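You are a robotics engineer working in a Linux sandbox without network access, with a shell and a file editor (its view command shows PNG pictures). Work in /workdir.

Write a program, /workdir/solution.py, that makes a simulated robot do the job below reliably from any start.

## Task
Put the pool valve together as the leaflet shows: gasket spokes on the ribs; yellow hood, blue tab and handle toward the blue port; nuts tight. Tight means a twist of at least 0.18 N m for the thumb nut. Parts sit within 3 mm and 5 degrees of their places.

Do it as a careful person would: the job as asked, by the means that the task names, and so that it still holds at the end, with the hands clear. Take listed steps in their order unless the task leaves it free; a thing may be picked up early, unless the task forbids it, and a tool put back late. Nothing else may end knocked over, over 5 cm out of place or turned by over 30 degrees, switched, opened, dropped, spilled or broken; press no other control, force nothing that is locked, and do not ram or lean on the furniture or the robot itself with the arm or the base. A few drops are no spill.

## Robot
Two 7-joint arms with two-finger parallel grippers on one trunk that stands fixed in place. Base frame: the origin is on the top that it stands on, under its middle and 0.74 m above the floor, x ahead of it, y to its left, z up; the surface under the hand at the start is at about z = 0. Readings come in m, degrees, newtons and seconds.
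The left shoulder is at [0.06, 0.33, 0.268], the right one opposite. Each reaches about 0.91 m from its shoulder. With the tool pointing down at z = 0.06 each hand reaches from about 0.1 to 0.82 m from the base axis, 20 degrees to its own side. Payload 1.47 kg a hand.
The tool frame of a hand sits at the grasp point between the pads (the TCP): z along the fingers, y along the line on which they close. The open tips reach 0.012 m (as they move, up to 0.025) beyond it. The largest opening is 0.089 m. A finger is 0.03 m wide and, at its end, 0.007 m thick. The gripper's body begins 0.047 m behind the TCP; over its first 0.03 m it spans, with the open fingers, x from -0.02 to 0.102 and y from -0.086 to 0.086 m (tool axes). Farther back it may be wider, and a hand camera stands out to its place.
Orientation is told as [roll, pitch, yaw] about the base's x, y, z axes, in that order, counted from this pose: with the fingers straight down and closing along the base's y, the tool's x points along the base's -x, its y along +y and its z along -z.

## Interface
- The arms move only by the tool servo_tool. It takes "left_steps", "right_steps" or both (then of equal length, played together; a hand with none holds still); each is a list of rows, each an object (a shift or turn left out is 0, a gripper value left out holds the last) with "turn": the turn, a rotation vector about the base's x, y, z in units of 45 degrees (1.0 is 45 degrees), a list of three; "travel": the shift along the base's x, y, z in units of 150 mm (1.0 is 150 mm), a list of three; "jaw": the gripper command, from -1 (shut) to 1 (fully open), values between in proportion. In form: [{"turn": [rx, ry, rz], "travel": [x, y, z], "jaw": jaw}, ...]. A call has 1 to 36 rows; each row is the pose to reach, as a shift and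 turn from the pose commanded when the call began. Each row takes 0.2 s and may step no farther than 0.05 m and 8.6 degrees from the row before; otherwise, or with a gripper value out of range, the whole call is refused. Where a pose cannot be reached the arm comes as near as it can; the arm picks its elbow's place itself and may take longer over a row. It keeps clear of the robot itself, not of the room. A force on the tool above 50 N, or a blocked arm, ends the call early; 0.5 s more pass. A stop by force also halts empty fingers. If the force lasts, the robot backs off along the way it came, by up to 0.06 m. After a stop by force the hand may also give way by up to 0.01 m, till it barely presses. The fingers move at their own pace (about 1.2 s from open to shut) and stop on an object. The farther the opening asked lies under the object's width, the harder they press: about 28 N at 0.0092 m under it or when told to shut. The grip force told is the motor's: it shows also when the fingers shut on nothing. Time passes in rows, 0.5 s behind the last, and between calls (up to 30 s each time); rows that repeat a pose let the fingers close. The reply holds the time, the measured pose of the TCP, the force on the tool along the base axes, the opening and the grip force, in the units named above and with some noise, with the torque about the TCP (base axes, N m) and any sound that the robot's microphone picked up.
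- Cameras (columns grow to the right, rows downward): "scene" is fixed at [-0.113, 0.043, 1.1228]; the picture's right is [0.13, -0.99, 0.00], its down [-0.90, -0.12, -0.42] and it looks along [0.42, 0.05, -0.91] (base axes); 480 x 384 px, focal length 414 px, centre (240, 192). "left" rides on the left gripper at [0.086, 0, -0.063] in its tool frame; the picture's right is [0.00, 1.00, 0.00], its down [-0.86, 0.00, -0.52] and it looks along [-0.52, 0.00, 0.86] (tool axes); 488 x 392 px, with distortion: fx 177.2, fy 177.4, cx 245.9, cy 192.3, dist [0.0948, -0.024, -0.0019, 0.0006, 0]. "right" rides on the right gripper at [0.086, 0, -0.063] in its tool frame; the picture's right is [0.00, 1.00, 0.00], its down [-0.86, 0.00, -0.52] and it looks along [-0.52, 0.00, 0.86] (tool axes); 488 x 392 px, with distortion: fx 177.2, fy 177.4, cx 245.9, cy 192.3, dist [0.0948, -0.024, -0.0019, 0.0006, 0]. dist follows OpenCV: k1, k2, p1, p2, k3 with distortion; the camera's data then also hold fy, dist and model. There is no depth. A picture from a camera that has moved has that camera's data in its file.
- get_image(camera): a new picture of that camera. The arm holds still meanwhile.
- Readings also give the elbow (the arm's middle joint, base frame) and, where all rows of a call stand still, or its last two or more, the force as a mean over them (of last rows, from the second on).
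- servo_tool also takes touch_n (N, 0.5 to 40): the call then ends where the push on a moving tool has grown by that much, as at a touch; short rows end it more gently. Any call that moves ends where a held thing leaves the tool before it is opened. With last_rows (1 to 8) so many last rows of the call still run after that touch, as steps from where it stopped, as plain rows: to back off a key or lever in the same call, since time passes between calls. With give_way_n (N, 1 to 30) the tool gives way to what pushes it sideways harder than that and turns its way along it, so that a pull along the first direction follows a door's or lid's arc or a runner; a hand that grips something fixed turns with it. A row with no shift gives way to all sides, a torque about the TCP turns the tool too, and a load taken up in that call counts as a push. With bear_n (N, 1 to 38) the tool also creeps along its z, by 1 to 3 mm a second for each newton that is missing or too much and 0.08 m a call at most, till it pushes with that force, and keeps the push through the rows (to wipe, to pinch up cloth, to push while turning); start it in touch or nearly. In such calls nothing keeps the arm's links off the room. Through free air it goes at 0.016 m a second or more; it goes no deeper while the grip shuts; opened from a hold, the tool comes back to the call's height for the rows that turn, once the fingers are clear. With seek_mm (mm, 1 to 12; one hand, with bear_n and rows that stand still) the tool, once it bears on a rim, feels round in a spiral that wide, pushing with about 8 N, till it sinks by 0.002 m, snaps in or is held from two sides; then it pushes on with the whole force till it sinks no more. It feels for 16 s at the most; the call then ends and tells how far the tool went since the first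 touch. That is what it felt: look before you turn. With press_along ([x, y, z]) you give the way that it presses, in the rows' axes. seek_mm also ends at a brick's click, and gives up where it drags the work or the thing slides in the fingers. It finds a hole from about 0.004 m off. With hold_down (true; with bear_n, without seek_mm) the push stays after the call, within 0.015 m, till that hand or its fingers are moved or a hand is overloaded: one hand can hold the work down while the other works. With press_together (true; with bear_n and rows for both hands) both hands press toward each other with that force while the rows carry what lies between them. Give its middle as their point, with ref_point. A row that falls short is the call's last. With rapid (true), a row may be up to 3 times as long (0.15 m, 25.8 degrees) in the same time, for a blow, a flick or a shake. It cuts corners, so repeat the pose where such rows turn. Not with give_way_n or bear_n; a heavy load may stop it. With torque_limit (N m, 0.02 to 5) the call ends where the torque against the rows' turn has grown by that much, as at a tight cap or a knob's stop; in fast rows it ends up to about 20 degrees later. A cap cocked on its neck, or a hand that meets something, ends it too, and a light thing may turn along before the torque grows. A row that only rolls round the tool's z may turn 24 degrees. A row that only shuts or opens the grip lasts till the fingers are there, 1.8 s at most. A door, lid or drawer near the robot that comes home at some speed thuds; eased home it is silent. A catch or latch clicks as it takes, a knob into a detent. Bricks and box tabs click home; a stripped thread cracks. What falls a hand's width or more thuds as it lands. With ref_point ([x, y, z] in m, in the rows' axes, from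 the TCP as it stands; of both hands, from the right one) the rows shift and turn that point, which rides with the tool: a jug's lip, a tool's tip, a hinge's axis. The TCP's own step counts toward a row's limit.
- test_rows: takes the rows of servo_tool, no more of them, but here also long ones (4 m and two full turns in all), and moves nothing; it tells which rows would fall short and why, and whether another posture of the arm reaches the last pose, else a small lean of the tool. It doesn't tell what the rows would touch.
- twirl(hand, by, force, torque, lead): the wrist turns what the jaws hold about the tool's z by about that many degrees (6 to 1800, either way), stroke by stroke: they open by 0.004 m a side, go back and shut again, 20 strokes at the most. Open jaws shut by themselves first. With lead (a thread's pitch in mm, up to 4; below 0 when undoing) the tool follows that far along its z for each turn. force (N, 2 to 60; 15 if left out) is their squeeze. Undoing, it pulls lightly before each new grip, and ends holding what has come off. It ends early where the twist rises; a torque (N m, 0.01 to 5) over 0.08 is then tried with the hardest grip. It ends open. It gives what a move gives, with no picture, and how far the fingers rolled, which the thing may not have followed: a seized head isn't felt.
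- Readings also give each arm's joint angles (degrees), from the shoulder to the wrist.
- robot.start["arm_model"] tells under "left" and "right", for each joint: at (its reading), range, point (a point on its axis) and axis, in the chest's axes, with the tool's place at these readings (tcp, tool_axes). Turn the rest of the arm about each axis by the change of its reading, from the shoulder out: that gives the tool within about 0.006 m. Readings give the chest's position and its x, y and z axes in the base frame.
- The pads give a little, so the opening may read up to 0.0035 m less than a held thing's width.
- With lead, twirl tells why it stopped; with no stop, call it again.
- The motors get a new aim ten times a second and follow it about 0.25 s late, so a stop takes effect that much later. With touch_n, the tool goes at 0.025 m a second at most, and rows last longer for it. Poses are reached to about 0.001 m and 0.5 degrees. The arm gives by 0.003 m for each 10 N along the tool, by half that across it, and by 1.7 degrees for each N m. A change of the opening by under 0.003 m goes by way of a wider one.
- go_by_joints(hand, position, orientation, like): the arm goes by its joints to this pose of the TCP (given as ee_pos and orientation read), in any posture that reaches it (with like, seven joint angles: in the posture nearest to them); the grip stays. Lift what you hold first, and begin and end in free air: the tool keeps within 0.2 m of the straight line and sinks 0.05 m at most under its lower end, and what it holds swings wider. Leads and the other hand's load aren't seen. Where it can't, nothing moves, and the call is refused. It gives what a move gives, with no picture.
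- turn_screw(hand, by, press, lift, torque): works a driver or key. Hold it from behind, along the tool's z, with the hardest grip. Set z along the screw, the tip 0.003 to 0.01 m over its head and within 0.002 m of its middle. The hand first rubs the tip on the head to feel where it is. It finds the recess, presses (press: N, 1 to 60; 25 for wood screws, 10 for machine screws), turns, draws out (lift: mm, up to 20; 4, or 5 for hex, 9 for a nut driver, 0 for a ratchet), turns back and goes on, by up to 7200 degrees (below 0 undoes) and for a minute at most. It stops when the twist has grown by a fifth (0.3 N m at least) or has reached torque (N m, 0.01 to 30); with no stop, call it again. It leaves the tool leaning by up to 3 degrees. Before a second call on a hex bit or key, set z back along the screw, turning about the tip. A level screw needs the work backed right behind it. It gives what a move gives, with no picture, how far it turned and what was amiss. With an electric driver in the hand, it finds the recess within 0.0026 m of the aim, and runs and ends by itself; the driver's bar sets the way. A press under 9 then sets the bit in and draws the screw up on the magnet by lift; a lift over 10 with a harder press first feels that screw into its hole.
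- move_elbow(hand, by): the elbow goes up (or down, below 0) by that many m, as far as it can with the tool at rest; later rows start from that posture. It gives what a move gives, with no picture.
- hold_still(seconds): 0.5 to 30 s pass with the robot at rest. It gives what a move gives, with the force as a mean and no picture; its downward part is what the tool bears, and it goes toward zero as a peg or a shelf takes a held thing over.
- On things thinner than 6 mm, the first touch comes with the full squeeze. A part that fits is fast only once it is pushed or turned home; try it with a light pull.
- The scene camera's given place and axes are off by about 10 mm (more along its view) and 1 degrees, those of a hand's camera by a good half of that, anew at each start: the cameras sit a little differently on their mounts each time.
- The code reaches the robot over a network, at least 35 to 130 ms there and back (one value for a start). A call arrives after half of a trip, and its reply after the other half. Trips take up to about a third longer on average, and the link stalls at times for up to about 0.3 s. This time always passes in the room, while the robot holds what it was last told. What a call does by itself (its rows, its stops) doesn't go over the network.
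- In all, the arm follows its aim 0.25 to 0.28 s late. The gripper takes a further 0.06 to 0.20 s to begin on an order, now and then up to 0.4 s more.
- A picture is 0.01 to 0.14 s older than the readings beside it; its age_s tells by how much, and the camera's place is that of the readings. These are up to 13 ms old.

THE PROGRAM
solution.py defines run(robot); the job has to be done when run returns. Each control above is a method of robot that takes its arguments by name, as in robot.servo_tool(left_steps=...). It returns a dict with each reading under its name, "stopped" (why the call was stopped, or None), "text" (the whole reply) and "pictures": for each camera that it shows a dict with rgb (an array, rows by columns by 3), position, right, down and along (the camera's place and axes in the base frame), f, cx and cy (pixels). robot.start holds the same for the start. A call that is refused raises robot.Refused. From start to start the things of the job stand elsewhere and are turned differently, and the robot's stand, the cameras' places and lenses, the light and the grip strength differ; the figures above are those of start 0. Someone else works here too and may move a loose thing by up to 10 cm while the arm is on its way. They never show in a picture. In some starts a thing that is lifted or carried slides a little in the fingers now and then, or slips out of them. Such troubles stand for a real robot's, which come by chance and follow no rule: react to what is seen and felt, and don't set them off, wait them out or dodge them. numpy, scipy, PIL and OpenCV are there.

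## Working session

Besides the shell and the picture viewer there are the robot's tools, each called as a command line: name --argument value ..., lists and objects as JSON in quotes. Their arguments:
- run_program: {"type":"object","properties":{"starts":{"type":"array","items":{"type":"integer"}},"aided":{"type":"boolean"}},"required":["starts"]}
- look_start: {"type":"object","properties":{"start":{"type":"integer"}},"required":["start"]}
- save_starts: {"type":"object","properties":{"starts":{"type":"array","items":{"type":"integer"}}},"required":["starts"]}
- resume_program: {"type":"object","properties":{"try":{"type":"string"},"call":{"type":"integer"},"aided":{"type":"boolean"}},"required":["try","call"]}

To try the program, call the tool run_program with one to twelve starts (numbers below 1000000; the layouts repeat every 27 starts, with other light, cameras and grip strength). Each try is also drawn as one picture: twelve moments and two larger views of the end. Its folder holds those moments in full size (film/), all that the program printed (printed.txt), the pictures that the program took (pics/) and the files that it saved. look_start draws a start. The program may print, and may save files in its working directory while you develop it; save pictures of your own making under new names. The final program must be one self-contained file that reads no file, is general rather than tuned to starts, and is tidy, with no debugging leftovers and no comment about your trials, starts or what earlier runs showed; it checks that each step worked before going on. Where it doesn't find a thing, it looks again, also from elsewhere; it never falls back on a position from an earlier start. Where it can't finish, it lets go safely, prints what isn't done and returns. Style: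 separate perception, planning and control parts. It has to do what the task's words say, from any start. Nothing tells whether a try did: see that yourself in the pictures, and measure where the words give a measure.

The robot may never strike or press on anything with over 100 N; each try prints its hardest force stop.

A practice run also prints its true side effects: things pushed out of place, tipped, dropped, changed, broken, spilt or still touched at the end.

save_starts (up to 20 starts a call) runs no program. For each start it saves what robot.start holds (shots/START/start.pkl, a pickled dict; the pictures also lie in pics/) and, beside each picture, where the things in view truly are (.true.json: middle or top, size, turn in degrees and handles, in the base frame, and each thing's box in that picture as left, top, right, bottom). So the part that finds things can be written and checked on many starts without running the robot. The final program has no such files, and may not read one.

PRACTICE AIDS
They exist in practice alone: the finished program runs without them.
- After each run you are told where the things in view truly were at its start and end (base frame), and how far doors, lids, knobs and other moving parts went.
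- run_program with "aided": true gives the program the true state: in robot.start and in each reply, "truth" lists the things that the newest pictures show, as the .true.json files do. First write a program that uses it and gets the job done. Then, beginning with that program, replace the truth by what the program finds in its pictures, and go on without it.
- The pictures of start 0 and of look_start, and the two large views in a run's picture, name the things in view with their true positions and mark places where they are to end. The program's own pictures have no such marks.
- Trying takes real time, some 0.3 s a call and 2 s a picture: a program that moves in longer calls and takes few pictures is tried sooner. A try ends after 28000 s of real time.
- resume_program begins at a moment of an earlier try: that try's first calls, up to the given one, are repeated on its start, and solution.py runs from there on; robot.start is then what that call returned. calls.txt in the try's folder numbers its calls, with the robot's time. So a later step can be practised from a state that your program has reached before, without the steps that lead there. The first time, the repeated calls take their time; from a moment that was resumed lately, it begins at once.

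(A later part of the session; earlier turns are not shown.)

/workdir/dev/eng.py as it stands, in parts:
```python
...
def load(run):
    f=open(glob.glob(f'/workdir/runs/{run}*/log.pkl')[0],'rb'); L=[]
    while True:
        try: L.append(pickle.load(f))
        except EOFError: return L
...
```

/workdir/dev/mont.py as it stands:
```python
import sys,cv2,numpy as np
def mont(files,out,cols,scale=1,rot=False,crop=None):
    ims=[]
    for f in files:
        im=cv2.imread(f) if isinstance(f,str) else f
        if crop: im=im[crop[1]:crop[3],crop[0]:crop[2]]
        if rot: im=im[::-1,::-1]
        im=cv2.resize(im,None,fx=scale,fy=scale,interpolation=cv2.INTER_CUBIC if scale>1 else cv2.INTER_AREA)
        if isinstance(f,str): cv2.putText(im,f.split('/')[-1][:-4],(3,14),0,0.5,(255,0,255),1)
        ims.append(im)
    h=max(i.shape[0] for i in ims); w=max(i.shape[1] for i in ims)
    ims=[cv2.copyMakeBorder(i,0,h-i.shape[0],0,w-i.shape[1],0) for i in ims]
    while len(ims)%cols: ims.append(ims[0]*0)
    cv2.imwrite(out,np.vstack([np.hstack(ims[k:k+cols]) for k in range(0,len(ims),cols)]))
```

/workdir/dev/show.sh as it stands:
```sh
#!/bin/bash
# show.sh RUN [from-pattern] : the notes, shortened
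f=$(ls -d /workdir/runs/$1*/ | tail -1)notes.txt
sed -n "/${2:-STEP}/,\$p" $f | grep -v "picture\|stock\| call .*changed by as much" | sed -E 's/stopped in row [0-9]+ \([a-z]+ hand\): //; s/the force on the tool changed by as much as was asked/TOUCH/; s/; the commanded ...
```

```bash
cd /workdir && cat dev/t23.py; cat dev/devtail.py; python3 dev/t23.py 022_start4 612 634 | cut -c1-250; grep -n "stroke\|twirl" runs/022_start17/notes.txt | cut -c1-200 | head -30
```

```text
from eng import *
run,a,b=sys.argv[1],float(sys.argv[2]),float(sys.argv[3]); L=load(run)
for i,(n,kw,r) in enumerate(L):
    if isinstance(r,str) or not a<=r.get('clock',-1)<=b: continue
    side='left' if 'left_steps' in kw or kw.get('hand')=='left' or kw.get('camera')=='left' else 'right' if 'right_steps' in kw or kw.get('hand')=='right' or kw.get('camera')=='right' else None
    rows=kw.get(f'{side}_steps',[])
    s='%d %.1f %s %s n=%d '%(i,r['clock'],n[:5],side,len(rows))
    if rows: s+='last %s jaw %.2f '%(np.round(np.array(rows[-1]['travel'])*150,1),rows[-1]['jaw'])
    if side and side+'_ee_pos' in r: s+='pos %s gap %.1f F %s'%(np.round(np.array(r[side+'_ee_pos'])*1e3,1),r[side+'_finger_gap']*1e3,r[side+'_contact_force'])
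    t=r.get('truth') or []; t=t.get('things',[]) if isinstance(t,dict) else t
    if n=='get_image': s+=str([(x['name'].split()[-1],x['centre'],x['yaw'],x['tilt']) for x in t if x['name'].split()[-1] in sys.argv[4:]])
    print(s,{k:v for k,v in kw.items() if 'steps' not in k and k not in('hand','camera')} or '',(r.get('stopped') or '')[:40])


# ---- development only ----
import pickle, time, traceback
_CLOCK = [0.0]; _STEP = [0.0]
def _ps(a):
    if isinstance(a, Pose): return '(%.1f %.1f %.1f y%.1f t%.1f)' % (*(a.p * 1e3), a.yaw, a.tilt)
    if isinstance(a, (float, np.floating)): return '%.4g' % a
    if isinstance(a, np.ndarray): return np.array2string(a, precision=4 if np.abs(a).max(initial=0) < 1 else 2, suppress_small=True, max_line_width=300)
    return str(a)
_TRUTH = []
def note(*a):
    extra = ''
    poses = [x for x in a if isinstance(x, Pose)]
    if len(a) > 1 and isinstance(a[1], str) and a[1] in KINDS and poses:
        mid = poses[0](KINDS[a[1]].shape.middle)
        c = [t for t in _TRUTH if t['name'].split()[-1] == a[1]]
        if c:
            t = min(c, key=lambda t: np.linalg.norm(t['centre'] - mid))
            extra = '| err %s true y%.0f t%.0f' % (np.round((mid - t['centre']) * 1e3, 1), t['yaw'], t['tilt'])
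    print('%6.1f' % _CLOCK[0], *[_ps(x) for x in a], extra, file=_NOTES, flush=True)
_NOTES = open('notes.txt', 'w')
class _Recorder:
    def __init__(s, robot):
        s._r = robot; s.start = robot.start; s.Refused = robot.Refused; s._f = open('log.pkl', 'wb'); s._n = 0
        _CLOCK[0] = _STEP[0] = robot.start['clock']
        pickle.dump(('start', {}, dict(robot.start)), s._f)
    def __getattr__(s, name):
        def call(**kw):
            s._n += 1
            if _CLOCK[0] - _STEP[0] > globals().get('CAP', 330): raise SystemError('step too long')
            try: r = getattr(s._r, name)(**kw)
            except s.Refused as e:
                pickle.dump((name, kw, 'REFUSED ' + str(e)), s._f); s._f.flush(); note('REFUSED', s._n, name, e); raise
            pickle.dump((name, kw, dict(r)), s._f); s._f.flush()
            _CLOCK[0] = r.get('clock', _CLOCK[0])
            if name == 'get_image':
                note('  picture', s._n, kw['camera'])
                t = r.get('truth') or []
                _TRUTH[:] = t.get('things', []) if isinstance(t, dict) else t
            elif r.get('stopped') or 'sound' in r.get('text', ''): note('   call', s._n, name, r.get('stopped'), [l for l in r['text'].split('\n') if 'sound' in l])
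            return r
        return call
_run = run
def run(robot):
    t = time.time(); c = time.process_time()
    try: _run(_Recorder(robot))
    except Exception: print(traceback.format_exc()[-120:]); traceback.print_exc(file=_NOTES)
    note('END real', time.time() - t, 'cpu', time.process_time() - c); print('END clock %.0f real %.0f' % (_CLOCK[0], time.time() - t))
def _save_state(F, name):
    sc = F.scene
    pickle.dump(dict(things=[(t.kind.name, t.pose.p, t.pose.R, t.placed) for t in sc.things], table=dict(vars(sc.table)),
                     cams=[(a.camera.mount.p, a.camera.mount.R, a.camera.table_tint) for a in F.place.arms],
                     model=F.robot.start['arm_model']), open(name, 'wb'))
def _load_state(F, name):
    S = pickle.load(open(name, 'rb')); sc = F.scene
    for n, p, R, placed in S['things']:
        t = Thing(KINDS[n], Pose(p, R)); t.placed = placed; sc.things.append(t)
    sc.table = Table.__new__(Table); vars(sc.table).update(S['table']); vars(sc.table).setdefault('clutter_distances', sc.table.rest_distances)
    sc.fence_in()
    for a, (p, R, tint) in zip(F.place.arms, S['cams']): a.camera.mount, a.camera.table_tint = Pose(p, R), tint
_advance = Fitter.advance
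def _advance_saving(F, seat):
    if globals().get('RESUME') and not getattr(F, '_resumed', False):
        F._resumed = True
        for s in F.seats:
            near = [t for t in F.scene.all(s.kind.name) if t.placed and np.linalg.norm(t.pose.p - s.pose.p) < 0.01]
            if near: s.part = near[0]
        seat.turns = 0; return
    index = F.seats.index(seat)
    if index >= globals().get('STOP_AT', 99): raise SystemError('stop')
    if seat.turns == 1: _save_state(F, 'state_%d.pkl' % F.robot._n); note('STEP', index, seat.kind.name, 'after call', F.robot._n); F._since = _CLOCK[0]
    _STEP[0] = getattr(F, '_since', 0) or F.robot.start['clock']
    _advance(F, seat)
Fitter.advance = _advance_saving
if globals().get('SKIP_SCREW'):
    _tighten = Fitter.tighten
    def _no_tighten(F, nut, seat):
        seat.skip = F.seats.index(seat) != 5 + int(abs(F.robot.start['left_ee_pos'][0]) * 1e4 + 0.5) % 4
        return min(F.arms, key=lambda a: np.linalg.norm(a.tool.p - seat.pose.p)) if seat.skip else _tighten(F, nut, seat)
    Fitter.tighten = _no_tighten
    _inspect = Workplace.inspect
    Workplace.inspect = lambda W, arm, thing, seat: getattr(seat, 'skip', False) or _inspect(W, arm, thing, seat)
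if globals().get('RESUME'):
    _init = Fitter.__init__
    def _init2(F, robot):
        robot.start = dict(robot.start); robot.start.setdefault('arm_model', pickle.load(open(RESUME, 'rb'))['model'])
        robot._n = int(RESUME.split('_')[-1][:-4])
        _init(F, robot); _load_state(F, RESUME)
    Fitter.__init__ = _init2; Workplace.survey = lambda s: None
312 613.0 servo left n=6 last [-8.5  0.1 -8. ] jaw -0.10 pos [342.4 302.7 162.3] gap 40.3 F [0.3, -0.2, 0.9]  
313 615.2 servo left n=1 last [  0.5   0.4 -39.3] jaw -0.10 pos [343.9 302.5 123. ] gap 40.3 F [-0.2, -0.2, -0.1] {'touch_n': 4} 
314 616.0 servo left n=1 last [-1.   0.6 -0. ] jaw -0.10 pos [341.9 303.8 122.6] gap 40.5 F [-0.3, 0.3, 0.0]  
315 616.8 servo left n=1 last [ 1.  -0.7  0.4] jaw -0.10 pos [343.6 304.1 122.3] gap 39.9 F [-0.4, -0.3, 0.7]  
316 617.6 servo left n=1 last [-0.7 -1.   0.7] jaw -0.10 pos [341.6 302.9 123.5] gap 40.3 F [-1.2, 0.4, 0.4]  
317 618.5 servo left n=1 last [ 1.3  0.2 -0.5] jaw -0.10 pos [343.1 303.2 123.4] gap 40.3 F [0.5, 0.0, -0.4]  
318 621.2 servo left n=8 last [-0.2 -0.1  0.1] jaw -0.26 pos [342.9 302.9 123.1] gap 33.1 F [0.1, 0.1, 0.1]  
319 625.5 servo left n=16 last [ 0.   0.2 -0.6] jaw -0.52 pos [343.4 302.8 122.4] gap 24.1 F [0.1, -0.5, 0.6] {'torque_limit': 0.1} 
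320 626.7 servo left n=2 last [-0.5  0.3  1.1] jaw -0.26 pos [343.  303.6 123. ] gap 32.3 F [-0.2, 0.6, -0.4]  
321 629.2 servo left n=16 last [-0.1 -0.5 -0.5] jaw -0.52 pos [343.4 301.9 123.9] gap 23.9 F [0.2, 5.3, 2.6] {'torque_limit': 0.1} 
322 630.8 servo left n=2 last [-0.5  1.2 -0.4] jaw -0.26 pos [343.4 300.9 124.6] gap 32.9 F [0.4, 0.1, 0.1]  
323 632.2 servo left n=16 last [-0.5  2.2 -2.1] jaw -0.52 pos [343.7 301.1 124.6] gap 23.8 F [0.9, 2.9, -0.1] {'torque_limit': 0.1} 
207: 349.0   stroke (393.1 146.7 121.5 y-116.9 t179.5) 0.0255 [-2.5 -0.1  0.8] [ 73.  29. -21.  97.  12.  56. 164.] 
208: 357.3   stroke (393.5 147.1 123.7 y-127.8 t179.8) 0.0242 [-1.7  1.6  1.5] [ 74.  29. -23.  97.  14.  56. 174.] 
209: 365.6   stroke (392.9 146.6 121.5 y-129.0 t179.4) 0.0258 [-1.5 -2.7  0.2] [ 74.  30. -23.  97.  14.  56. 175.] 
210: 374.2   stroke (393.5 147.2 123.9 y-128.9 t179.9) 0.0239 [-0.3  1.5  2.2] [ 75.  29. -24.  98.  14.  56. 175.] 
211: 382.8   stroke (393.1 146.5 120.7 y-128.5 t179.5) 0.0257 [-1.7  2.8 -0.8] [ 74.  30. -23.  97.  14.  56. 175.] 
212: 391.1   stroke (393.4 147.2 123.4 y-128.9 t179.6) 0.024 [-1.8 -1.4  2.8] [ 74.  30. -23.  97.  14.  56. 175.] 
214: 398.0   stroke (393.2 147.0 121.4 y74.6 t179.9) 0.0247 [-0.3  2.  -0.3] [ 45.  28.  12.  98.  -7.  55. -15.] 
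215: 411.2    call 225 twirl the twist at the wrist rose to the torque asked for [] 
216: 411.2   twirl (393.6 147.5 121.1 y35.7 t179.8) 21 2 the twist at the wrist rose to the torque asked for 0.037 
243: 467.9   stroke (286.9 251.5 122.9 y-100.1 t179.8) 0.0242 [-1.8 -5.8  4.1] [ 78.  36. -12.  84.   8.  60. 164.] 
244: 476.9   stroke (286.8 252.2 121.8 y-111.4 t179.9) 0.024 [ 0.  -2.7  0.3] [ 79.  37. -13.  84.   9.  60. 175.] 
245: 485.3   stroke (287.2 253.1 123.5 y-111.5 t179.6) 0.026 [-2.1 -1.1  2.9] [ 78.  36. -13.  84.   9.  60. 175.] 
246: 495.1   stroke (286.9 252.6 121.2 y-111.1 t179.6) 0.0237 [-1.8 -1.2 -1.4] [ 78.  36. -12.  85.   9.  60. 175.] 
247: 503.5   stroke (287.3 253.4 124.7 y-111.8 t179.7) 0.026 [-0.6 -1.7  3.8] [ 78.  36. -12.  84.   8.  60. 176.] 
248: 511.8   stroke (287.2 253.0 120.7 y-111.5 t179.6) 0.024 [1.  2.4 0.6] [ 78.  36. -12.  85.   8.  59. 175.] 
250: 519.9   stroke (287.0 252.7 123.3 y64.9 t179.6) 0.0253 [-0.3 -1.4  0.2] [ 54.  38.  19.  84. -13.  61.  11.] 
251: 534.3    call 276 twirl the twist at the wrist rose to the torque asked for [] 
252: 534.3   twirl (287.1 252.9 123.4 y72.0 t179.8) 45 2 the twist at the wrist rose to the torque asked for 0.0385 
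279: 585.5   stroke (392.7 252.6 122.9 y-108.0 t179.7) 0.0256 [ 1.4 -2.7  2.7] [ 69.  48. -14.  65.  11.  68. 163.] 
280: 594.8   stroke (393.2 252.9 121.4 y-119.8 t179.7) 0.0241 [ 1.  -0.3 -1.4] [ 70.  48. -17.  66.  14.  68. 174.] 
281: 603.9   stroke (393.0 252.8 124.2 y-121.3 t179.8) 0.0262 [-1.  -1.5  1.8] [ 71.  48. -17.  66.  14.  68. 175.] 
282: 612.2   stroke (393.3 253.1 120.8 y-121.4 t179.6) 0.024 [-1.7 -2.3  0.1] [ 71.  49. -18.  65.  14.  69. 175.] 
283: 620.7   stroke (393.3 253.2 123.8 y-121.7 t179.7) 0.0259 [-0.9  0.2  2.6] [ 71.  48. -18.  65.  14.  69. 175.] 
284: 629.6   stroke (393.2 253.1 120.9 y-121.7 t179.8) 0.024 [2.4 1.  0.6] [ 71.  48. -18.  66.  14.  68. 175.] 
286: 636.6   stroke (393.1 253.3 124.4 y79.2 t179.9) 0.0249 [ 0.5 -0.8  0.1] [ 50.  48.  17.  65. -14.  68. -12.] 
287: 649.6    call 319 twirl the twist at the wrist rose to the torque asked for [] 
288: 649.6   twirl (392.8 252.8 124.0 y45.3 t180.0) 21 2 the twist at the wrist rose to the torque asked for 0.0384 
318: 704.3   stroke (287.3 147.9 123.4 y-105.5 t179.8) 0.0238 [-0.3  1.9  2.3] [ 68.  18.  -4. 112.   1.  50. 169.] 
319: 712.8   stroke (286.7 146.2 121.1 y-111.5 t179.8) 0.0259 [ 0.5 -2.3 -0.4] [ 69.  18.  -4. 112.   2.  50. 175.] 
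320: 721.6   stroke (287.2 147.1 124.0 y-111.8 t179.8) 0.0242 [-1.3 -0.2  4.1] [ 68.  18.  -4. 112.   2.  50. 175.] 
```

```bash
cd /workdir && W=200 dev/show.sh 022_start17 "STEP 9" "travel\|before\|settled" | head -70
```

```text
 771.4 STEP 9 handle after call 367 
 771.4 choose handle (565.1 3.9 14.1 y93.1 t87.6) to_other_hand 6.967 right (543.4 66.7 30.8 y-176.9 t177.5) | err [-0.3 0.9 0.5] true y93 t90
 780.7 track handle 0.9332 (565.6 2.8 11.6 y93.4 t89.0) 2 | err [-0. -0.2 -1.2] true y93 t90
 787.1 at grip [0.4421 0.4805 0.9409] 
 788.5 clasp handle 0.0195 0.0197 [0.01 -0.07 0.24] 
 790.6 call 378 servo_tool the held thing left the tool [] 
 790.6 SETBACK the handle slipped out of the fingers 
 810.4 find handle [0.5591 0.05 0.071 ] 0.865 (562.3 2.0 12.2 y93.6 t89.9) | err [-0.5 -0.1 0.1] true y94 t90
 810.4 choose handle (562.3 2.0 12.2 y93.6 t89.9) to_other_hand 6.805 left (540.9 64.1 31.4 y-176.4 t179.0) | err [-0.5 -0.1 0.1] true y94 t90
 826.6 track handle 0.9388 (563.5 1.9 12.2 y94.1 t89.6) 2 | err [0.3 -0.2 -0.9] true y94 t90
 835.0 at grip [-0.9125 -0.4045 -0.5929] 
 836.5 clasp handle 0.0191 0.0197 [0.11 0.18 0.17] 
 849.2 regard handle (461.4 -120.7 132.0 y26.0 t48.1) 0.4024 [-2.83 -0.04 -2.68] [0.74 2.73 -1.22] | err [-0.3 1.2 -0.3] true y26 t48
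 849.2 loose handle (461.6 -121.7 132.3 y25.3 t47.7) 0.4686 [-3.87 -0.28 -2.92] [0.87 2.34 -0.57] | err [0.2 -0.3 -0.2] true y26 t48
 849.2 final handle (461.4 -120.7 132.0 y26.0 t48.1) | err [-0.3 1.2 -0.3] true y26 t48
 857.3 regard handle (461.6 -120.9 132.2 y26.5 t47.6) 0.4701 [-0.2748 0.1182 -0.1214] [-0.0166 -0.493 -0.5643] | err [-0.3 1.3 -0.2] true y26 t48
 857.3 loose handle (461.6 -120.9 132.2 y26.5 t47.5) 0.474 [-0.3182 0.1164 -0.1279] [-0.0193 -0.5496 -0.5651] | err [-0.3 1.3 -0.2] true y26 t48
 857.3 final handle (461.6 -120.9 132.2 y26.5 t47.6) | err [-0.3 1.3 -0.2] true y26 t48
 864.5 at grip [-0.148 -0.0281 -0.1726] 
 866.0 clasp handle 0.0257 0.0252 [0.05 0.07 0.29] 
 882.4 regard handle (340.2 201.3 180.4 y-90.2 t0.9) 0.4262 [0.0594 -0.0556 0.6038] [-0.11 -1.08 0.02] | err [0. -1.1 -0.8] true y-90 t0
 882.4 loose handle (340.2 201.8 180.5 y-90.2 t0.5) 0.5745 [0.5818 -0.0233 0.5644] [-0.2114 0.1943 0.0125] | err [0.1 -0.5 -1.8] true y-90 t0
 882.4 final handle (340.2 201.8 180.5 y-90.2 t0.5) | err [0.1 -0.5 -1.8] true y-90 t0
 885.0 insert [-0.1 0.22 30.32] [-0.1704 0.1277 0.2452] [1.1 0.3 -0.5] 
 885.0 insert [-0.1 0.22 30.32] [-0.1704 0.1277 0.2452] [1.1 0.3 -0.5] 
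 885.0 insert [-0.1 0.22 30.32] [-0.1704 0.1277 0.2452] [1.1 0.3 -0.5] 
 890.2 insert [-0.08 0.63 -1.3 ] [0.0302 0.0285 -0.2544] [-0.4 0.7 1.7] 
 895.7 INSPECT handle 1.002 (339.7 202.2 127.8 y-90.0 t1.1) [2.32 1.15] 1 | err [-0.4 2. 0. ] true y-90 t0
 895.7 STEP 10 pin after call 431 
 895.7 choose pin (549.1 -153.0 18.8 y113.2 t89.2) to_seat 6.805 right (527.0 -162.5 40.7 y23.2 t161.2) | err [0.2 0. 0.9] true y-69 t90
 906.1 track pin 0.7271 (549.2 -153.2 18.0 y112.0 t90.6) 2 | err [0.5 -0.2 -0.1] true y-69 t90
 913.3 at grip [0.28 -1.05 0.05] 
 914.8 clasp pin 0.0153 0.016 [-0.36 -0.19 1.32] 
 921.1 regard pin (291.3 199.1 163.7 y90.8 t92.0) 0.5052 [-1.44 -0.35 0.92] [0.58 -2.23 0.02] | err [0. 0.3 -1.6] true y-89 t89
 921.1 loose pin (291.2 199.1 163.2 y91.1 t93.2) 0.5258 [-1.89 -0.24 0.85] [0.88 -3.52 0.13] | err [-0. 0.4 -2.2] true y-89 t89
 921.1 final pin (291.5 198.9 164.4 y90.8 t92.0) | err [0.2 0.1 -0.8] true y-89 t89
 923.9 insert [-37.77 0.55 0.19] [-0.0936 0.0026 0.0284] [-1.1 -0.2 -0.4] 
 923.9 insert [-37.77 0.55 0.19] [-0.0936 0.0026 0.0284] [-1.1 -0.2 -0.4] 
 923.9 insert [-37.77 0.55 0.19] [-0.0936 0.0026 0.0284] [-1.1 -0.2 -0.4] 
 929.1 insert [0.9881 0.6741 -0.111 ] [-0.1671 0.2115 -0.3044] [-1.1 0.1 -1.1] 
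 937.7 pushed [0.49 0.72 1.15] [-1.3 -1. -0.1] 0 TOUCH 
 942.8 INSPECT pin 0.7765 (327.3 200.5 135.0 y90.8 t90.5) [2.76 0.6 ] 1 | err [-0.9 0.6 -3.1] true y-88 t87
 945.0 END real 1526 cpu 39.7 
```

```bash
cd /workdir && W=200 dev/show.sh 022_start10 "STEP 1" "before\|settled" | head -120
```

```text
 124.0 STEP 1 rotor after call 62 
 124.0 choose rotor (93.7 213.8 9.7 y-105.4 t17.0) to_seat 2.707 left (65.1 198.0 102.2 y-101.5 t151.5) | err [-7.5 15.1 -6.9] true y-105 t17
 124.0 SETBACK the left arm has no clear way 
 124.0 choose rotor (93.7 213.8 9.7 y-105.4 t17.0) to_seat 4.527 left (68.7 203.4 69.2 y29.9 t143.1) | err [-7.5 15.1 -6.9] true y-105 t17
 124.0 SETBACK the left arm has no clear way 
 124.0 choose rotor (93.7 213.8 9.7 y-105.4 t17.0) to_seat 5.183 left (89.1 198.7 74.7 y-23.1 t148.2) | err [-7.5 15.1 -6.9] true y-105 t17
 128.1 travel left (114.7 165.2 142.7 y29.4 t148.2) [0.0014 0.2679] [24. -32. 39. 155. 19. 85. 73.] [64. -25. -1. 156. 6. 81. 89.] 
 133.3 travel left (111.5 169.4 134.2 y-23.1 t148.2) [0.001 0.6391] [61. -25. 3. 157. 7. 80. 33.] [65. -25. -1. 157. 6. 79. 34.] 
 134.4 track rotor 0.8383 (99.3 198.4 15.8 y-107.9 t15.8) 2 | err [-1.3 0.4 -0.6] true y-105 t17
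 134.4 choose rotor (99.3 198.4 15.8 y-107.9 t15.8) to_seat 4.402 left (88.0 186.6 79.0 y-44.7 t160.3) | err [-1.3 0.4 -0.6] true y-105 t17
 137.0 travel left (86.0 159.6 154.3 y7.8 t160.3) [0.0007 0.1063] [62. -43. 22. 162. 9. 79. 82.] [85. -40. 1. 162. -3. 78. 95.] 
 140.7 travel left (86.2 163.0 144.8 y-44.7 t160.3) [0.001 0.4706] [75. -41. 10. 164. 2. 76. 34.] [85. -40. 0. 164. -3. 76. 40.] 
 141.8 track rotor 0.8199 (100.0 198.5 16.1 y-107.7 t16.0) 4 | err [-0.7 0.4 -0.3] true y-105 t17
 149.5 at grip [-0.7164 -0.0674 0.8291] 
 151.0 clasp rotor 0.0173 0.0178 [0.06 0.27 0.17] 
 155.6 travel left (296.2 -52.8 186.6 y-31.0 t159.7) [0.0015 0.2882] [59. 13. -5. 106. 9. 80. 20.] [54. 12. -0. 102. 8. 85. 21.] 
 156.7 regard rotor (288.2 -48.8 117.8 y-89.7 t0.6) 0.3528 [-0.76 0.33 3.66] [0.28 0.36 -1.15] | err [-2.2 0.1 -1.3] true y-88 t0
 156.7 loose rotor (287.9 -48.2 117.2 y-90.3 t0.7) 0.3747 [-1.32 0.07 4.23] [0.473 0.0252 -0.5227] | err [-2.4 0.4 -1.8] true y-88 t0
 156.7 final rotor (288.2 -48.8 117.8 y-89.7 t0.6) | err [-2.2 0.1 -1.3] true y-88 t0
 158.7 insert [-0.63 -0.73 35.31] [-0.433 0.1453 -0.0178] [0.2 -0.4 -1.7] 
 158.7 insert [-0.63 -0.73 35.31] [-0.433 0.1453 -0.0178] [0.2 -0.4 -1.7] 
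 158.7 insert [-0.63 -0.73 35.31] [-0.433 0.1453 -0.0178] [0.2 -0.4 -1.7] 
 164.2 insert [-0.6333 -0.4311 -0.4914] [-0.433 0.1453 -0.0178] [-1.1 -0.5 -1.5] TOUCH 
 169.9 INSPECT rotor 0.943 (289.0 -49.4 59.3 y-91.5 t0.4) [1.14 0.63] 1 | err [-0.7 -0.5 -0.7] true y-89 t0
 169.9 STEP 2 washer after call 93 
 173.4 travel left (458.5 364.8 300.0 y5.0 t175.0) [0.0011 0.3342] [28. -22. -28. 125. -11. 70. 10.] [-5. -19. -0. 126. -0. 69. -0.] 
 176.5 travel right (309.0 -51.7 225.4 y-9.1 t170.0) [0.0011 0.1417] [3. -32. 44. 140. 16. 58. 46.] [52. -22. 1. 141. -10. 57. 67.] 
 182.5 travel right (282.0 -29.7 225.4 y110.9 t170.0) [0.0009 0.2239] [53. -22. -4. 140. 9. 57. -66.] [50. -22. -1. 141. 10. 57. -67.] 
 183.6 find washer [0.2891 -0.0485 -0. ] 0.2883 (200.4 -257.9 10.3 y0.7 t0.5) | err [-279.6 -535.9 10.3] true y-77 t0
 190.7 travel right (190.6 -226.2 87.4 y-72.8 t155.0) [0.0009 0.4737] [29. -45. 41. 174. 10. 61. 123.] [60. -45. 3. 170. -17. 73. 142.] 
 201.9 travel right (220.5 -284.4 87.4 y127.2 t155.0) [0.0022 0.1839] [-4. -38. -3. 174. 18. 62. -144.] [-7. -49. -2. 136. 16. 110. -133.] 
 203.1 track washer 0.1285 (253.5 -312.6 10.5 y0.2 t0.2) 2 | err [-226.5 -590.6 10.5] true y-77 t0
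 207.9 travel right (220.1 -44.7 225.4 y3.8 t170.0) [0.0012 0.2048] [-7. -67. 55. 145. 46. 79. 18.] [65. -32. 1. 148. -10. 60. 67.] 
 213.4 travel right (188.8 -29.2 225.4 y123.8 t170.0) [0.001 0.1492] [61. -32. -0. 148. 10. 60. -67.] [63. -32. -1. 148. 10. 60. -67.] 
 214.6 find washer [0.2 -0.046 0. ] 0 (260.0 -214.0 0.0 y0.0 t0.0) | err [-220. -492. 0.] true y-77 t0
 219.4 travel right (468.4 -54.2 165.4 y-23.9 t170.0) [0.0007 0.2356] [30. 6. 7. 123. -13. 48. 70.] [38. 5. -0. 123. -12. 47. 69.] 
 224.7 travel right (447.9 -26.0 165.4 y96.1 t170.0) [0.001 0.1787] [20. 6. 15. 123. 10. 47. -68.] [35. 5. 0. 123. 12. 47. -69.] 
 225.8 find washer [0.45 -0.046 0. ] 0.4667 (324.8 -257.5 9.4 y0.1 t0.5) | err [-155.2 -535.5 9.4] true y-77 t0
 230.0 travel right (339.6 -261.4 92.2 y-14.7 t170.0) [0.0007 0.3662] [4. -15. 7. 156. 8. 48. 20.] [12. -15. -1. 156. 6. 48. 22.] 
 233.7 travel right (335.6 -246.6 92.2 y45.3 t170.0) [0.0009 0.2407] [13. -15. 7. 156. -4. 48. -23.] [19. -15. 1. 156. -6. 48. -22.] 
 234.9 track washer 0.5141 (294.9 -289.0 10.4 y-0.0 t0.2) 1 | err [-185.1 -567. 10.4] true y-77 t0
 238.2 travel right (274.4 -292.0 148.5 y-9.9 t170.0) [0.0008 0.2801] [4. -39. 3. 163. 5. 67. 14.] [8. -39. -0. 163. 3. 66. 16.] 
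 242.0 travel right (248.5 -221.1 148.5 y50.1 t170.0) [0.0006 0.2813] [26. -40. 7. 163. 1. 66. -20.] [32. -39. 0. 163. -3. 66. -16.] 
 243.1 find washer [0.2 -0.279 0. ] 0.2446 (210.6 -274.3 10.5 y0.1 t0.2) | err [-269.4 -552.3 10.5] true y-77 t0
 246.1 travel right (225.7 -276.9 93.3 y-9.7 t170.0) [0.0009 0.4878] [8. -46. 6. 176. 10. 60. 16.] [14. -46. -1. 176. 4. 59. 21.] 
 249.9 travel right (220.4 -262.5 93.3 y50.3 t170.0) [0.0006 0.3758] [24. -47. 4. 176. -1. 59. -23.] [27. -46. 1. 176. -4. 59. -21.] 
 251.0 track washer 0.4207 (208.3 -315.8 11.1 y0.0 t0.5) 1 | err [-271.8 -593.8 11.1] true y-77 t0
 254.8 travel right (430.9 -479.9 300.0 y-22.0 t175.0) [0.0009 0.5687] [-8. -20. -12. 125. -4. 69. 4.] [-22. -19. -0. 126. 0. 69. -0.] 
 257.6 travel left (218.8 113.9 148.5 y-75.6 t170.0) [0.0032 0.4694] [62. -27. -5. 155. -6. 61. -15.] [56. -27. 0. 155. -4. 62. -17.] 
 261.4 travel left (272.7 166.7 148.5 y-15.6 t170.0) [0.0016 0.3124] [45. -26. -10. 154. -1. 62. 21.] [35. -27. -0. 155. 4. 62. 17.] 
 262.5 find washer [0.2 0.187 0. ] 0 
 265.0 travel left (458.5 364.8 300.0 y5.0 t175.0) [0.001 0. ] [28. -22. -28. 126. -11. 70. 10.] [-5. -19. -0. 126. 0. 69. -0.] 
 266.9 travel right (462.3 -295.0 165.4 y-52.5 t170.0) [0.0017 0.4052] [-3. -11. 12. 141. -10. 45. 68.] [8. -11. 1. 141. -12. 46. 69.] 
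 272.0 travel right (457.7 -260.4 165.4 y67.5 t170.0) [0.0014 0.1415] [12. -11. -6. 141. 10. 46. -68.] [7. -11. -1. 141. 12. 46. -69.] 
 273.2 find washer [0.45 -0.279 0. ] 0.4079 (302.8 -275.5 10.1 y0.4 t0.7) | err [-177.3 -553.5 10.1] true y-77 t0
 276.8 travel right (317.3 -280.1 92.9 y-17.3 t170.0) [0.0006 0.326 ] [1. -21. 8. 161. 9. 49. 19.] [9. -21. -1. 161. 5. 49. 22.] 
 280.6 travel right (314.0 -265.2 92.9 y42.7 t170.0) [0.0005 0.1773] [11. -21. 6. 160. -2. 49. -24.] [17. -21. 1. 161. -5. 49. -22.] 
 281.7 track washer 0.516 (271.6 -314.0 10.7 y-0.0 t0.0) 1 | err [-208.4 -592. 10.7] true y-77 t0
 285.2 travel right (430.9 -479.9 300.0 y-22.0 t175.0) [0.0015 0.2414] [-12. -20. -8. 126. -3. 69. 3.] [-22. -19. -0. 126. 0. 69. -0.] 
 288.3 travel left (453.5 167.1 165.4 y-80.1 t170.0) [0.0008 0.4195] [50. -8. -31. 137. 7. 45. -66.] [19. -7. -0. 137. 12. 46. -69.] 
 293.4 travel left (465.5 199.9 165.4 y39.9 t170.0) [0.0007 0.2053] [36. -7. -15. 136. -15. 46. 71.] [21. -7. 0. 137. -12. 46. 69.] 
 294.6 find washer [0.45 0.187 0. ] 0.6027 (480.5 278.5 0.5 y-4.7 t0.3) | err [0.5 0.5 0.5] true y-77 t0
 294.6 choose washer (480.5 278.5 0.5 y0.0 t0.3) to_seat 0.8511 left (480.7 278.5 26.2 y-0.0 t179.7) | err [0.5 0.5 0.5] true y-77 t0
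 297.6 travel left (481.1 278.6 106.2 y80.0 t179.7) [0.0005 0.4258] [28. 2. -21. 136. 2. 42. 86.] [7. 2. -0. 136. 0. 42. 87.] 
 301.7 travel left (481.1 278.6 96.2 y-0.0 t179.7) [0.0001 0.4751] [24. 4. -17. 136. 1. 40. 6.] [7. 4. -0. 137. 0. 40. 7.] 
 302.9 track washer 0.7884 (479.5 277.8 0.1 y-1.4 t0.7) 2 | err [-0.5 -0.1 0.1] true y-77 t0
 308.9 at grip [-0.5169 -0.4344 0.3377] 
 310.6 clasp washer 0.0001 0.034 [0.02 0.1 0. ] 
 314.1 SETBACK the fingers missed the washer 
 317.4 choose washer (479.5 277.8 0.1 y0.0 t0.7) to_seat 0.9016 left (479.7 278.0 25.9 y-45.0 t179.3) | err [-0.5 -0.1 0.1] true y-77 t0
 322.1 travel left (480.5 278.7 105.9 y-125.0 t179.3) [0.0012 0.3676] [23. 2. -17. 136. 2. 42. -120.] [7. 2. 0. 136. 1. 42. -119.] 
 326.2 travel left (480.4 278.6 95.9 y-45.0 t179.3) [0.0006 0.1578] [24. 4. -18. 137. 3. 40. -40.] [7. 4. 0. 137. 1. 40. -39.] 
 327.4 track washer 0.6905 (393.3 276.1 -0.5 y-2.8 t0.7) 2 | err [1.3 3.1 -0.5] true y-77 t0
 327.4 choose washer (393.3 276.1 -0.5 y0.0 t0.7) to_seat 1.269 left (393.4 275.8 25.2 y-15.0 t179.3) | err [1.3 3.1 -0.5] true y-77 t0
 331.2 travel left (393.7 274.9 105.2 y-95.0 t179.3) [0.0005 0.3796] [31. -14. -22. 153. -10. 41. -78.] [10. -13. 0. 153. -1. 40. -85.] 
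 335.4 travel left (393.6 275.0 95.2 y-15.0 t179.3) [0.0006 0.1621] [21. -12. -11. 154. -5. 38. -2.] [10. -12. 0. 154. -1. 38. -5.] 
 336.5 track washer 0.6686 (392.6 273.7 0.5 y2.4 t0.8) 4 | err [0.6 0.7 0.5] true y-77 t0
 346.1 at grip [-0.493 0.7186 0.2417] 
 347.6 clasp washer 0.0341 0.034 [0.08 0.03 0.49] 
 352.1 travel left (288.9 -48.0 208.7 y-61.3 t179.8) [0.0016 0.2341] [46. -4. 12. 125. 1. 59. -3.] [59. -4. -0. 125. 0. 59. -3.] 
 353.3 regard washer (287.7 -48.6 180.8 y-45.9 t1.1) 0.4007 [-0.6639 0.2948 0.9702] [0.2575 -0.994 0.004 ] | err [-0.3 -0.7 -0.2] true y-132 t0
 353.3 loose washer (286.6 -46.9 179.0 y-45.9 t3.0) 0.4539 [-2.67 0.36 2.71] [0.49 -2.84 -0.02] | err [-1.3 0.9 -2. ] true y-132 t0
 353.3 final washer (288.0 -49.2 181.3 y-45.9 t1.1) | err [-0. -1.2 0.3] true y-132 t0
 356.8 insert [-0.18 -0.03 76.76] [-0.3698 0.0758 0.1053] [0.7 -0.3 0.3] 
 356.8 insert [-0.18 -0.03 76.76] [-0.3698 0.0758 0.1053] [0.7 -0.3 0.3] 
 356.8 insert [-0.18 -0.03 76.76] [-0.3698 0.0758 0.1053] [0.7 -0.3 0.3] 
 360.2 insert [-0.88 0.37 35.06] [-0.3698 0.0758 0.1053] [0.9 0.2 -0.2] TOUCH 
 361.3 regard washer (288.3 -48.0 114.8 y-45.9 t2.1) 0.4158 [-0.54 -0.0101 0.9634] [0.22 1.82 -0.01] | err [-0.8 0.1 -0.2] true y-132 t2
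 361.3 loose washer (287.9 -47.4 114.3 y-45.9 t1.7) 0.4253 [-1.2 0.1 1.49] [0.55 1.41 -0.01] | err [-1.2 0.6 -0.7] true y-132 t2
 361.3 final washer (288.6 -48.5 115.4 y-45.9 t2.1) | err [-0.4 -0.4 0.4] true y-132 t2
 361.3 insert [-0.53 -0.03 35.11] [-1.86 -0.99 0.12] [0.59 -0.58 -0.27] 
 361.3 insert [-0.53 -0.03 35.11] [-1.86 -0.99 0.12] [0.59 -0.58 -0.27] 
 361.3 insert [-0.53 -0.03 35.11] [-1.86 -0.99 0.12] [0.59 -0.58 -0.27] 
 365.1 insert [-0.33 -0.33 16.71] [-1.86 -0.99 0.12] [1.1 -1.4 -0.1] TOUCH 
 383.7 insert [-0.37 -2.91 -4.19] [-1.8 -1.09 0.92] [-0.09 0.91 7.27] 
 383.7 insert [-0.37 -2.91 -4.19] [-1.8 -1.09 0.92] [-0.09 0.91 7.27] 
 390.1 INSPECT washer 0.926 (288.7 -49.9 77.9 y-46.0 t1.8) [1.05 1.06] 1 | err [0.7 -0. -0.1] true y-135 t0
 390.1 STEP 3 spring after call 221 
 390.1 choose spring (185.6 49.9 -0.6 y0.0 t1.2) to_seat 1.349 right (186.1 50.3 30.1 y90.0 t178.8) | err [0.8 3.1 -0.6] true y-61 t0
 393.9 travel left (458.5 364.8 300.0 y5.0 t175.0) [0.0012 0.4752] [11. -20. -14. 126. -5. 68. 5.] [-5. -19. -0. 126. -0. 69. -0.] 
 400.6 travel right (187.4 51.3 110.1 y170.0 t178.8) [0.0006 0.4367] [45. -2. 27. 140. 2. 43. -101.] [71. -8. -0. 136. 1. 53. -99.] 
 404.8 travel right (187.2 51.1 100.1 y90.0 t178.8) [0.0009 0.3238] [43. -0. 28. 141. 2. 40. -20.] [71. -0. -0. 140. 1. 41. -19.] 
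 405.9 track spring 0.8277 (184.9 47.2 -0.3 y1.2 t1.1) 2 | err [-0.4 0.1 -0.3] true y-61 t0
 413.0 at grip [0.0052 -0.1121 -0.0252] 
 414.5 clasp spring 0.0308 0.03 [0.05 0.1 0.47] 
 418.7 travel right (289.0 -48.6 213.0 y43.9 t179.9) [0.0012 0.3962] [30. -21. 20. 139. 8. 61. 1.] [51. -20. 0. 139. -0. 60. 7.] 
 419.8 regard spring (290.2 -47.5 182.6 y-46.1 t0.9) 0.4818 [0.3094 -0.0339 -0.8416] [-0.2407 0.6054 0.0036] | err [0. 0.5 0.6] true y-113 t0
 419.8 loose spring (290.1 -47.6 182.2 y-46.1 t1.3) 0.4187 [0.1446 -0.0282 -0.4589] [-0.2788 0.9767 0.0073] | err [-0.1 0.3 0.2] true y-113 t0
 419.8 final spring (290.1 -47.6 182.4 y-46.1 t0.9) | err [-0.1 0.4 0.4] true y-113 t0
 421.6 insert [-0.29 0.14 73.27] [0.2845 -0.11 -0.0802] [-0.2 -0.9 -1.2] 
 421.6 insert [-0.29 0.14 73.27] [0.2845 -0.11 -0.0802] [-0.2 -0.9 -1.2] 
 421.6 insert [-0.29 0.14 73.27] [0.2845 -0.11 -0.0802] [-0.2 -0.9 -1.2] 
 426.9 insert [0.6176 0.5598 -0.0301] [-0.0618 0.2507 -0.0808] [-0.5 -0.2 0.5] TOUCH 
 434.4 INSPECT spring 0.8632 (289.1 -49.0 82.0 y-46.1 t1.8) [2.8 1.06] 1 | err [0.3 -0.7 -2. ] true y-114 t0
 434.4 STEP 4 cover after call 247 
 434.4 choose cover (246.9 -266.2 2.3 y78.6 t0.5) to_seat 1.764 left (252.8 -265.5 40.8 y3.5 t164.8) | err [-4.5 -0. 1.5] true y79 t0
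 438.0 travel right (430.9 -479.9 300.0 y-22.0 t175.0) [0.0023 0.4221] [-7. -20. -13. 126. -5. 69. 4.] [-22. -19. -0. 126. 0. 69. -0.] 
 442.1 travel left (273.6 -263.6 118.0 y84.0 t164.8) [0.0017 0.2144] [59. 43. 9. 74. 9. 68. 146.] [64. 42. 2. 75. 14. 69. 143.] 
 446.2 travel left (271.0 -263.8 108.4 y3.5 t164.8) [0.0009 0.2021] [50. 44. 23. 77. -2. 66. 72.] [64. 42. 2. 76. 14. 67. 63.] 
 447.4 track cover 0.7653 (251.2 -266.1 -0.8 y77.5 t0.4) 2 | err [0.1 -0.1 -1.6] true y79 t0
```

```bash
cd /workdir && W=180 dev/show.sh 022_start10 "STEP 4" "before\|settled\|travel\|loose\|stroke" | head -60; cat > dev/t40.py <<'EOF'
from eng import *
for run in sys.argv[2:]:
    L=load(run); out=[]; last=None
    for i,(n,kw,r) in enumerate(L):
        if isinstance(r,str) or n!='get_image': continue
        t=r.get('truth') or []; t=t.get('things',[]) if isinstance(t,dict) else t
        for x in t:
            if x['name'].split()[-1]==sys.argv[1]:
                s=(tuple(np.round(np.array(x['centre'])*1e3).astype(int).tolist()),x['yaw'],x['tilt'])
                if s!=last: out.append('%.0f:%s y%s t%s'%(r['clock'],*s)); last=s
    print(run,' | '.join(out))
EOF
python3 dev/t40.py rotor 022_start4 022_start5 022_start10 022_start11 022_start17 022_start20 020_start10 020_start15 020_start11 019_start1 019_start3 019_start6; python3 dev/t40.py leaflet 022_start20
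```

```text
 434.4 STEP 4 cover after call 247 
 434.4 choose cover (246.9 -266.2 2.3 y78.6 t0.5) to_seat 1.764 left (252.8 -265.5 40.8 y3.5 t164.8) | err [-4.5 -0. 1.5] true y79 t0
 447.4 track cover 0.7653 (251.2 -266.1 -0.8 y77.5 t0.4) 2 | err [0.1 -0.1 -1.6] true y79 t0
 454.5 at grip [0.5367 -0.401 0.1425] 
 456.5 clasp cover 0.0503 0.052 [0.02 0.23 0.4 ] 
 465.2 regard cover (288.6 -47.8 181.8 y-91.0 t0.3) 0.4417 [0.0948 0.3682 -0.0559] [0.1379 0.2191 0.3006] | err [0.6 1. -1. ] true y-89 t1
 465.2 final cover (288.6 -47.8 181.8 y-91.0 t0.3) | err [0.6 1. -1. ] true y-89 t1
 467.1 insert [0.38 -0.53 70.51] [-0.1026 -0.0773 0.0008] [-0.5 0.3 -2.5] 
 467.1 insert [0.38 -0.53 70.51] [-0.1026 -0.0773 0.0008] [-0.5 0.3 -2.5] 
 467.1 insert [0.38 -0.53 70.51] [-0.1026 -0.0773 0.0008] [-0.5 0.3 -2.5] 
 472.5 insert [0.9966 -0.6972 -0.8899] [-0.196 -0.1009 -0.0259] [-0.6 0.6 -2.2] TOUCH 
 478.0 INSPECT cover 0.95 (290.1 -48.7 83.9 y-92.2 t0.4) [1.46 1.28] 1 | err [0.6 1.2 -1.8] true y-90 t0
 478.0 STEP 5 nut after call 270 
 478.0 choose nut (495.6 -375.3 -1.5 y0.0 t1.1) to_seat 0.4864 right (496.1 -375.1 27.9 y-0.0 t178.9) | err [-0.3 1.8 -2. ] true y47 t0
 492.1 track nut 0.7058 (495.8 -376.9 -1.6 y7.7 t0.9) 2 | err [-0.1 0.1 -2.1] true y47 t0
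 498.4 at grip [-0.407 0.3241 0.0824] 
 499.9 clasp nut 0.026 0.0252 [0. 0.18 -0.02] 
 505.2 regard nut (343.1 -102.3 140.3 y43.8 t0.7) 0.5821 [1.13 -0.08 -2.44] [0.4043 -0.4611 0.0045] | err [1.2 0.6 0.8] true y91 t1
 505.2 final nut (342.1 -103.2 138.9 y43.8 t0.7) | err [0.2 -0.3 -0.6] true y91 t1
 507.0 insert [-0.43 0.46 13.94] [-0.0244 0.1439 -0.186 ] [0.4 -0.3 -0.8] 
 507.0 insert [-0.43 0.46 13.94] [-0.0244 0.1439 -0.186 ] [0.4 -0.3 -0.8] 
 507.0 insert [-0.43 0.46 13.94] [-0.0244 0.1439 -0.186 ] [0.4 -0.3 -0.8] 
 511.1 insert [0.07 0.26 5.24] [-0.0243 0.1439 -0.286 ] [1.4 -0.2 0.3] TOUCH 
 512.2 regard nut (342.1 -101.3 106.1 y43.7 t0.4) 0.5718 [1.17 -0.03 -1.32] [0.1642 -0.1946 0.0013] | err [1.2 0.7 0.6] true y91 t1
 512.2 final nut (341.2 -102.1 104.8 y43.7 t0.4) | err [0.3 -0.1 -0.7] true y91 t1
 512.2 insert [0.01 0.36 5.29] [-0.0411 0.398 -0.289 ] [0.49 -0.76 0.17] 
 512.2 insert [0.01 0.36 5.29] [-0.0411 0.398 -0.289 ] [0.49 -0.76 0.17] 
 512.2 insert [0.01 0.36 5.29] [-0.0411 0.398 -0.289 ] [0.49 -0.76 0.17] 
 515.2 insert [0.31 0.46 4.99] [-0.0411 0.398 -0.289 ] [0.5 0. 0.6] TOUCH 
 518.3 call 292 servo_tool it sank and bears again, or is held from two sides [] 
 518.3 insert [1.62 -0.55 -1.5 ] [-0.0488 -0.0263 0.0079] [1.25 -2.23 5.52] it sank and bears again, or is held from two sides 
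 518.3 insert [1.62 -0.55 -1.5 ] [-0.0488 -0.0263 0.0079] [1.25 -2.23 5.52] it sank and bears again, or is held from two sides 
 585.5 call 310 servo_tool the torque grew by the amount asked [] 
 634.3 call 311 twirl the twist at the wrist rose to the torque asked for [] 
 634.3 twirl (343.1 -103.1 119.0 y-57.8 t179.1) 476 6 the twist at the wrist rose to the torque asked for 0.0372 
 638.6 INSPECT nut 0.9116 (344.9 -105.0 95.7 y-91.0 t0.9) [4.19 0.54] 1 | err [1.8 -2. 3.2] true y55 t0
 643.0 INSPECT nut 0.7874 (343.1 -102.5 91.6 y-101.3 t0.7) [2.04 0.45] 2 | err [0.2 0.4 -0.9] true y55 t0
 643.0 STEP 6 nut after call 318 
 643.0 choose nut (337.3 -445.8 -0.8 y0.0 t0.5) to_seat 1.099 right (337.5 -445.8 28.7 y-15.0 t179.5) | err [0.4 4.2 -1.3] true y-56 t0
 651.7 track nut 0.7495 (336.7 -450.1 -1.1 y6.3 t1.7) 2 | err [-0. -0. -1.6] true y-56 t0
 660.7 at grip [0.426 -0.232 -0.2361] 
 662.7 clasp nut 0.0258 0.0252 [-0.2 0.06 0.28] 
 669.6 regard nut (237.3 6.8 138.9 y74.1 t0.6) 0.5971 [1.22 -0.01 -1.68] [0.0427 0.5094 0.0005] | err [0.3 0.7 0.4] true y26 t2
 669.6 final nut (236.7 5.8 137.8 y74.1 t0.6) | err [-0.3 -0.3 -0.7] true y26 t2
 671.4 insert [0.2 0.59 13.87] [-0.0796 -0.0244 0.1177] [0.1 -0.6 -0.7] 
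 671.4 insert [0.2 0.59 13.87] [-0.0796 -0.0244 0.1177] [0.1 -0.6 -0.7] 
 671.4 insert [0.2 0.59 13.87] [-0.0796 -0.0244 0.1177] [0.1 -0.6 -0.7] 
 675.5 insert [0.4 -0.51 4.47] [-0.0796 -0.0244 0.1177] [0.8 -0.6 0. ] TOUCH 
 676.6 regard nut (238.0 5.8 105.8 y74.1 t1.5) 0.6174 [0.98 -0.01 -1.82] [-0.07 -1.39 -0. ] | err [1. 2. 1.3] true y38 t1
 676.6 final nut (237.3 4.7 104.5 y74.1 t1.5) | err [0.4 0.9 -0. ] true y38 t1
 676.6 insert [0.22 -0.77 5.01] [-1.3 0.63 0.11] [-0.21 -0.45 0.03] 
 676.6 insert [0.22 -0.77 5.01] [-1.3 0.63 0.11] [-0.21 -0.45 0.03] 
 676.6 insert [0.22 -0.77 5.01] [-1.3 0.63 0.11] [-0.21 -0.45 0.03] 
 678.7 insert [0.22 -0.67 5.01] [-1.3 0.63 0.11] [-0.3 -0.7 0.7] TOUCH 
 681.4 call 341 servo_tool it sank and bears again, or is held from two sides [] 
 681.4 insert [0.14 -2.17 -0.3 ] [-1.1 0.39 0.11] [-0.32 -2.16 5.38] it sank and bears again, or is held from two sides 
 681.4 insert [0.14 -2.17 -0.3 ] [-1.1 0.39 0.11] [-0.32 -2.16 5.38] it sank and bears again, or is held from two sides 
 763.5 call 365 servo_tool the torque grew by the amount asked [] 
 775.8 call 366 twirl the twist at the wrist rose to the torque asked for [] 
 775.8 twirl (237.6 3.1 121.6 y-3.9 t179.7) 11 2 the twist at the wrist rose to the torque asked for 0.0372 Traceback (most recent call last):
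  File "/workdir/dev/t40.py", line 10, in <module>
    if s!=last: out.append('%.0f:%s y%s t%s'%(r['clock'],*s)); last=s
                                              ~^^^^^^^^^
KeyError: 'clock'
Traceback (most recent call last):
  File "/workdir/dev/t40.py", line 10, in <module>
    if s!=last: out.append('%.0f:%s y%s t%s'%(r['clock'],*s)); last=s
                                              ~^^^^^^^^^
KeyError: 'clock'
```

```bash
cd /workdir && cat > dev/t40.py <<'EOF'
from eng import *
for run in sys.argv[2:]:
    L=load(run); out=[]; last=None; clock=0
    for i,(n,kw,r) in enumerate(L):
        if isinstance(r,str): continue
        clock=r.get('clock',clock)
        if n!='get_image': continue
        t=r.get('truth') or []; t=t.get('things',[]) if isinstance(t,dict) else t
        for x in t:
            if x['name'].split()[-1]==sys.argv[1]:
                s=(tuple(np.round(np.array(x['centre'])*1e3).astype(int).tolist()),x['yaw'],x['tilt'])
                if s!=last: out.append('%.0f:%s y%s t%s'%(clock,*s)); last=s
    print(run,' | '.join(out[-8:]))
EOF
python3 dev/t40.py rotor 022_start4 022_start5 022_start10 022_start11 022_start17 022_start20 020_start10 020_start15 020_start11 019_start1 019_start3 019_start6; python3 dev/t40.py leaflet 022_start20
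```

```text
022_start4 6:(392, 405, 53) y172.0 t2 | 158:(292, 251, 158) y-90.0 t1 | 173:(290, 250, 97) y-90.0 t0 | 262:(291, 250, 97) y-90.0 t0
022_start5 6:(154, 617, 54) y177.0 t18 | 152:(240, 198, 160) y-90.0 t1 | 161:(239, 200, 110) y-90.0 t0 | 173:(240, 199, 97) y-90.0 t0 | 215:(240, 200, 97) y-90.0 t0
022_start10 6:(91, 195, 52) y-105.0 t17 | 157:(290, -49, 156) y-88.0 t0 | 170:(290, -49, 97) y-89.0 t0 | 361:(289, -49, 97) y-90.0 t0 | 390:(289, -50, 97) y-86.0 t0
022_start11 6:(231, 211, 52) y-49.0 t16 | 151:(290, -253, 158) y-90.0 t0 | 164:(291, -250, 97) y-90.0 t0
022_start17 6:(261, 579, 52) y-146.0 t16 | 150:(342, 203, 153) y-90.0 t2 | 159:(340, 200, 109) y-90.0 t1 | 170:(340, 200, 97) y-90.0 t0 | 204:(340, 201, 97) y-89.0 t0 | 298:(340, 201, 97) y-90.0 t0 | 943:(341, 200, 97) y-89.0 t0
022_start20 6:(227, 399, 52) y-169.0 t16 | 147:(339, 201, 158) y-91.0 t0 | 160:(340, 201, 97) y-90.0 t0
020_start10 6:(91, 195, 52) y-105.0 t17
020_start15 6:(235, 575, 52) y-90.0 t16 | 157:(339, 100, 159) y-90.0 t0 | 166:(340, 100, 97) y-90.0 t0 | 594:(340, 99, 97) y-89.0 t0 | 654:(341, 100, 97) y-90.0 t0
020_start11 6:(231, 211, 52) y-49.0 t16
019_start1 6:(369, 273, 55) y73.0 t8 | 150:(341, -2, 157) y-90.0 t1 | 159:(339, 0, 97) y-90.0 t0 | 194:(340, 0, 97) y-90.0 t0 | 202:(340, 1, 97) y-90.0 t0 | 244:(340, 0, 97) y-90.0 t0 | 580:(341, 0, 97) y-90.0 t0
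019_start3 6:(182, 127, 52) y-38.0 t16 | 154:(340, -101, 158) y-90.0 t0 | 166:(340, -99, 97) y-90.0 t0 | 207:(339, -100, 97) y-90.0 t0 | 461:(340, -100, 97) y-90.0 t0 | 498:(341, -100, 97) y-90.0 t0
019_start6 214:(341, 103, 159) y-90.0 t0 | 227:(339, 100, 97) y-90.0 t0 | 274:(340, 101, 97) y-89.0 t0 | 312:(341, 99, 97) y-88.0 t0 | 362:(341, 100, 97) y-88.0 t0 | 642:(340, 99, 97) y-89.0 t0 | 677:(340, 100, 97) y-89.0 t0 | 738:(341, 100, 97) y-89.0 t0
022_start20 6:(634, 227, 133) y-88.0 t0 | 189:(655, 227, 133) y-92.0 t0 | 199:(656, 227, 133) y-92.0 t0
```

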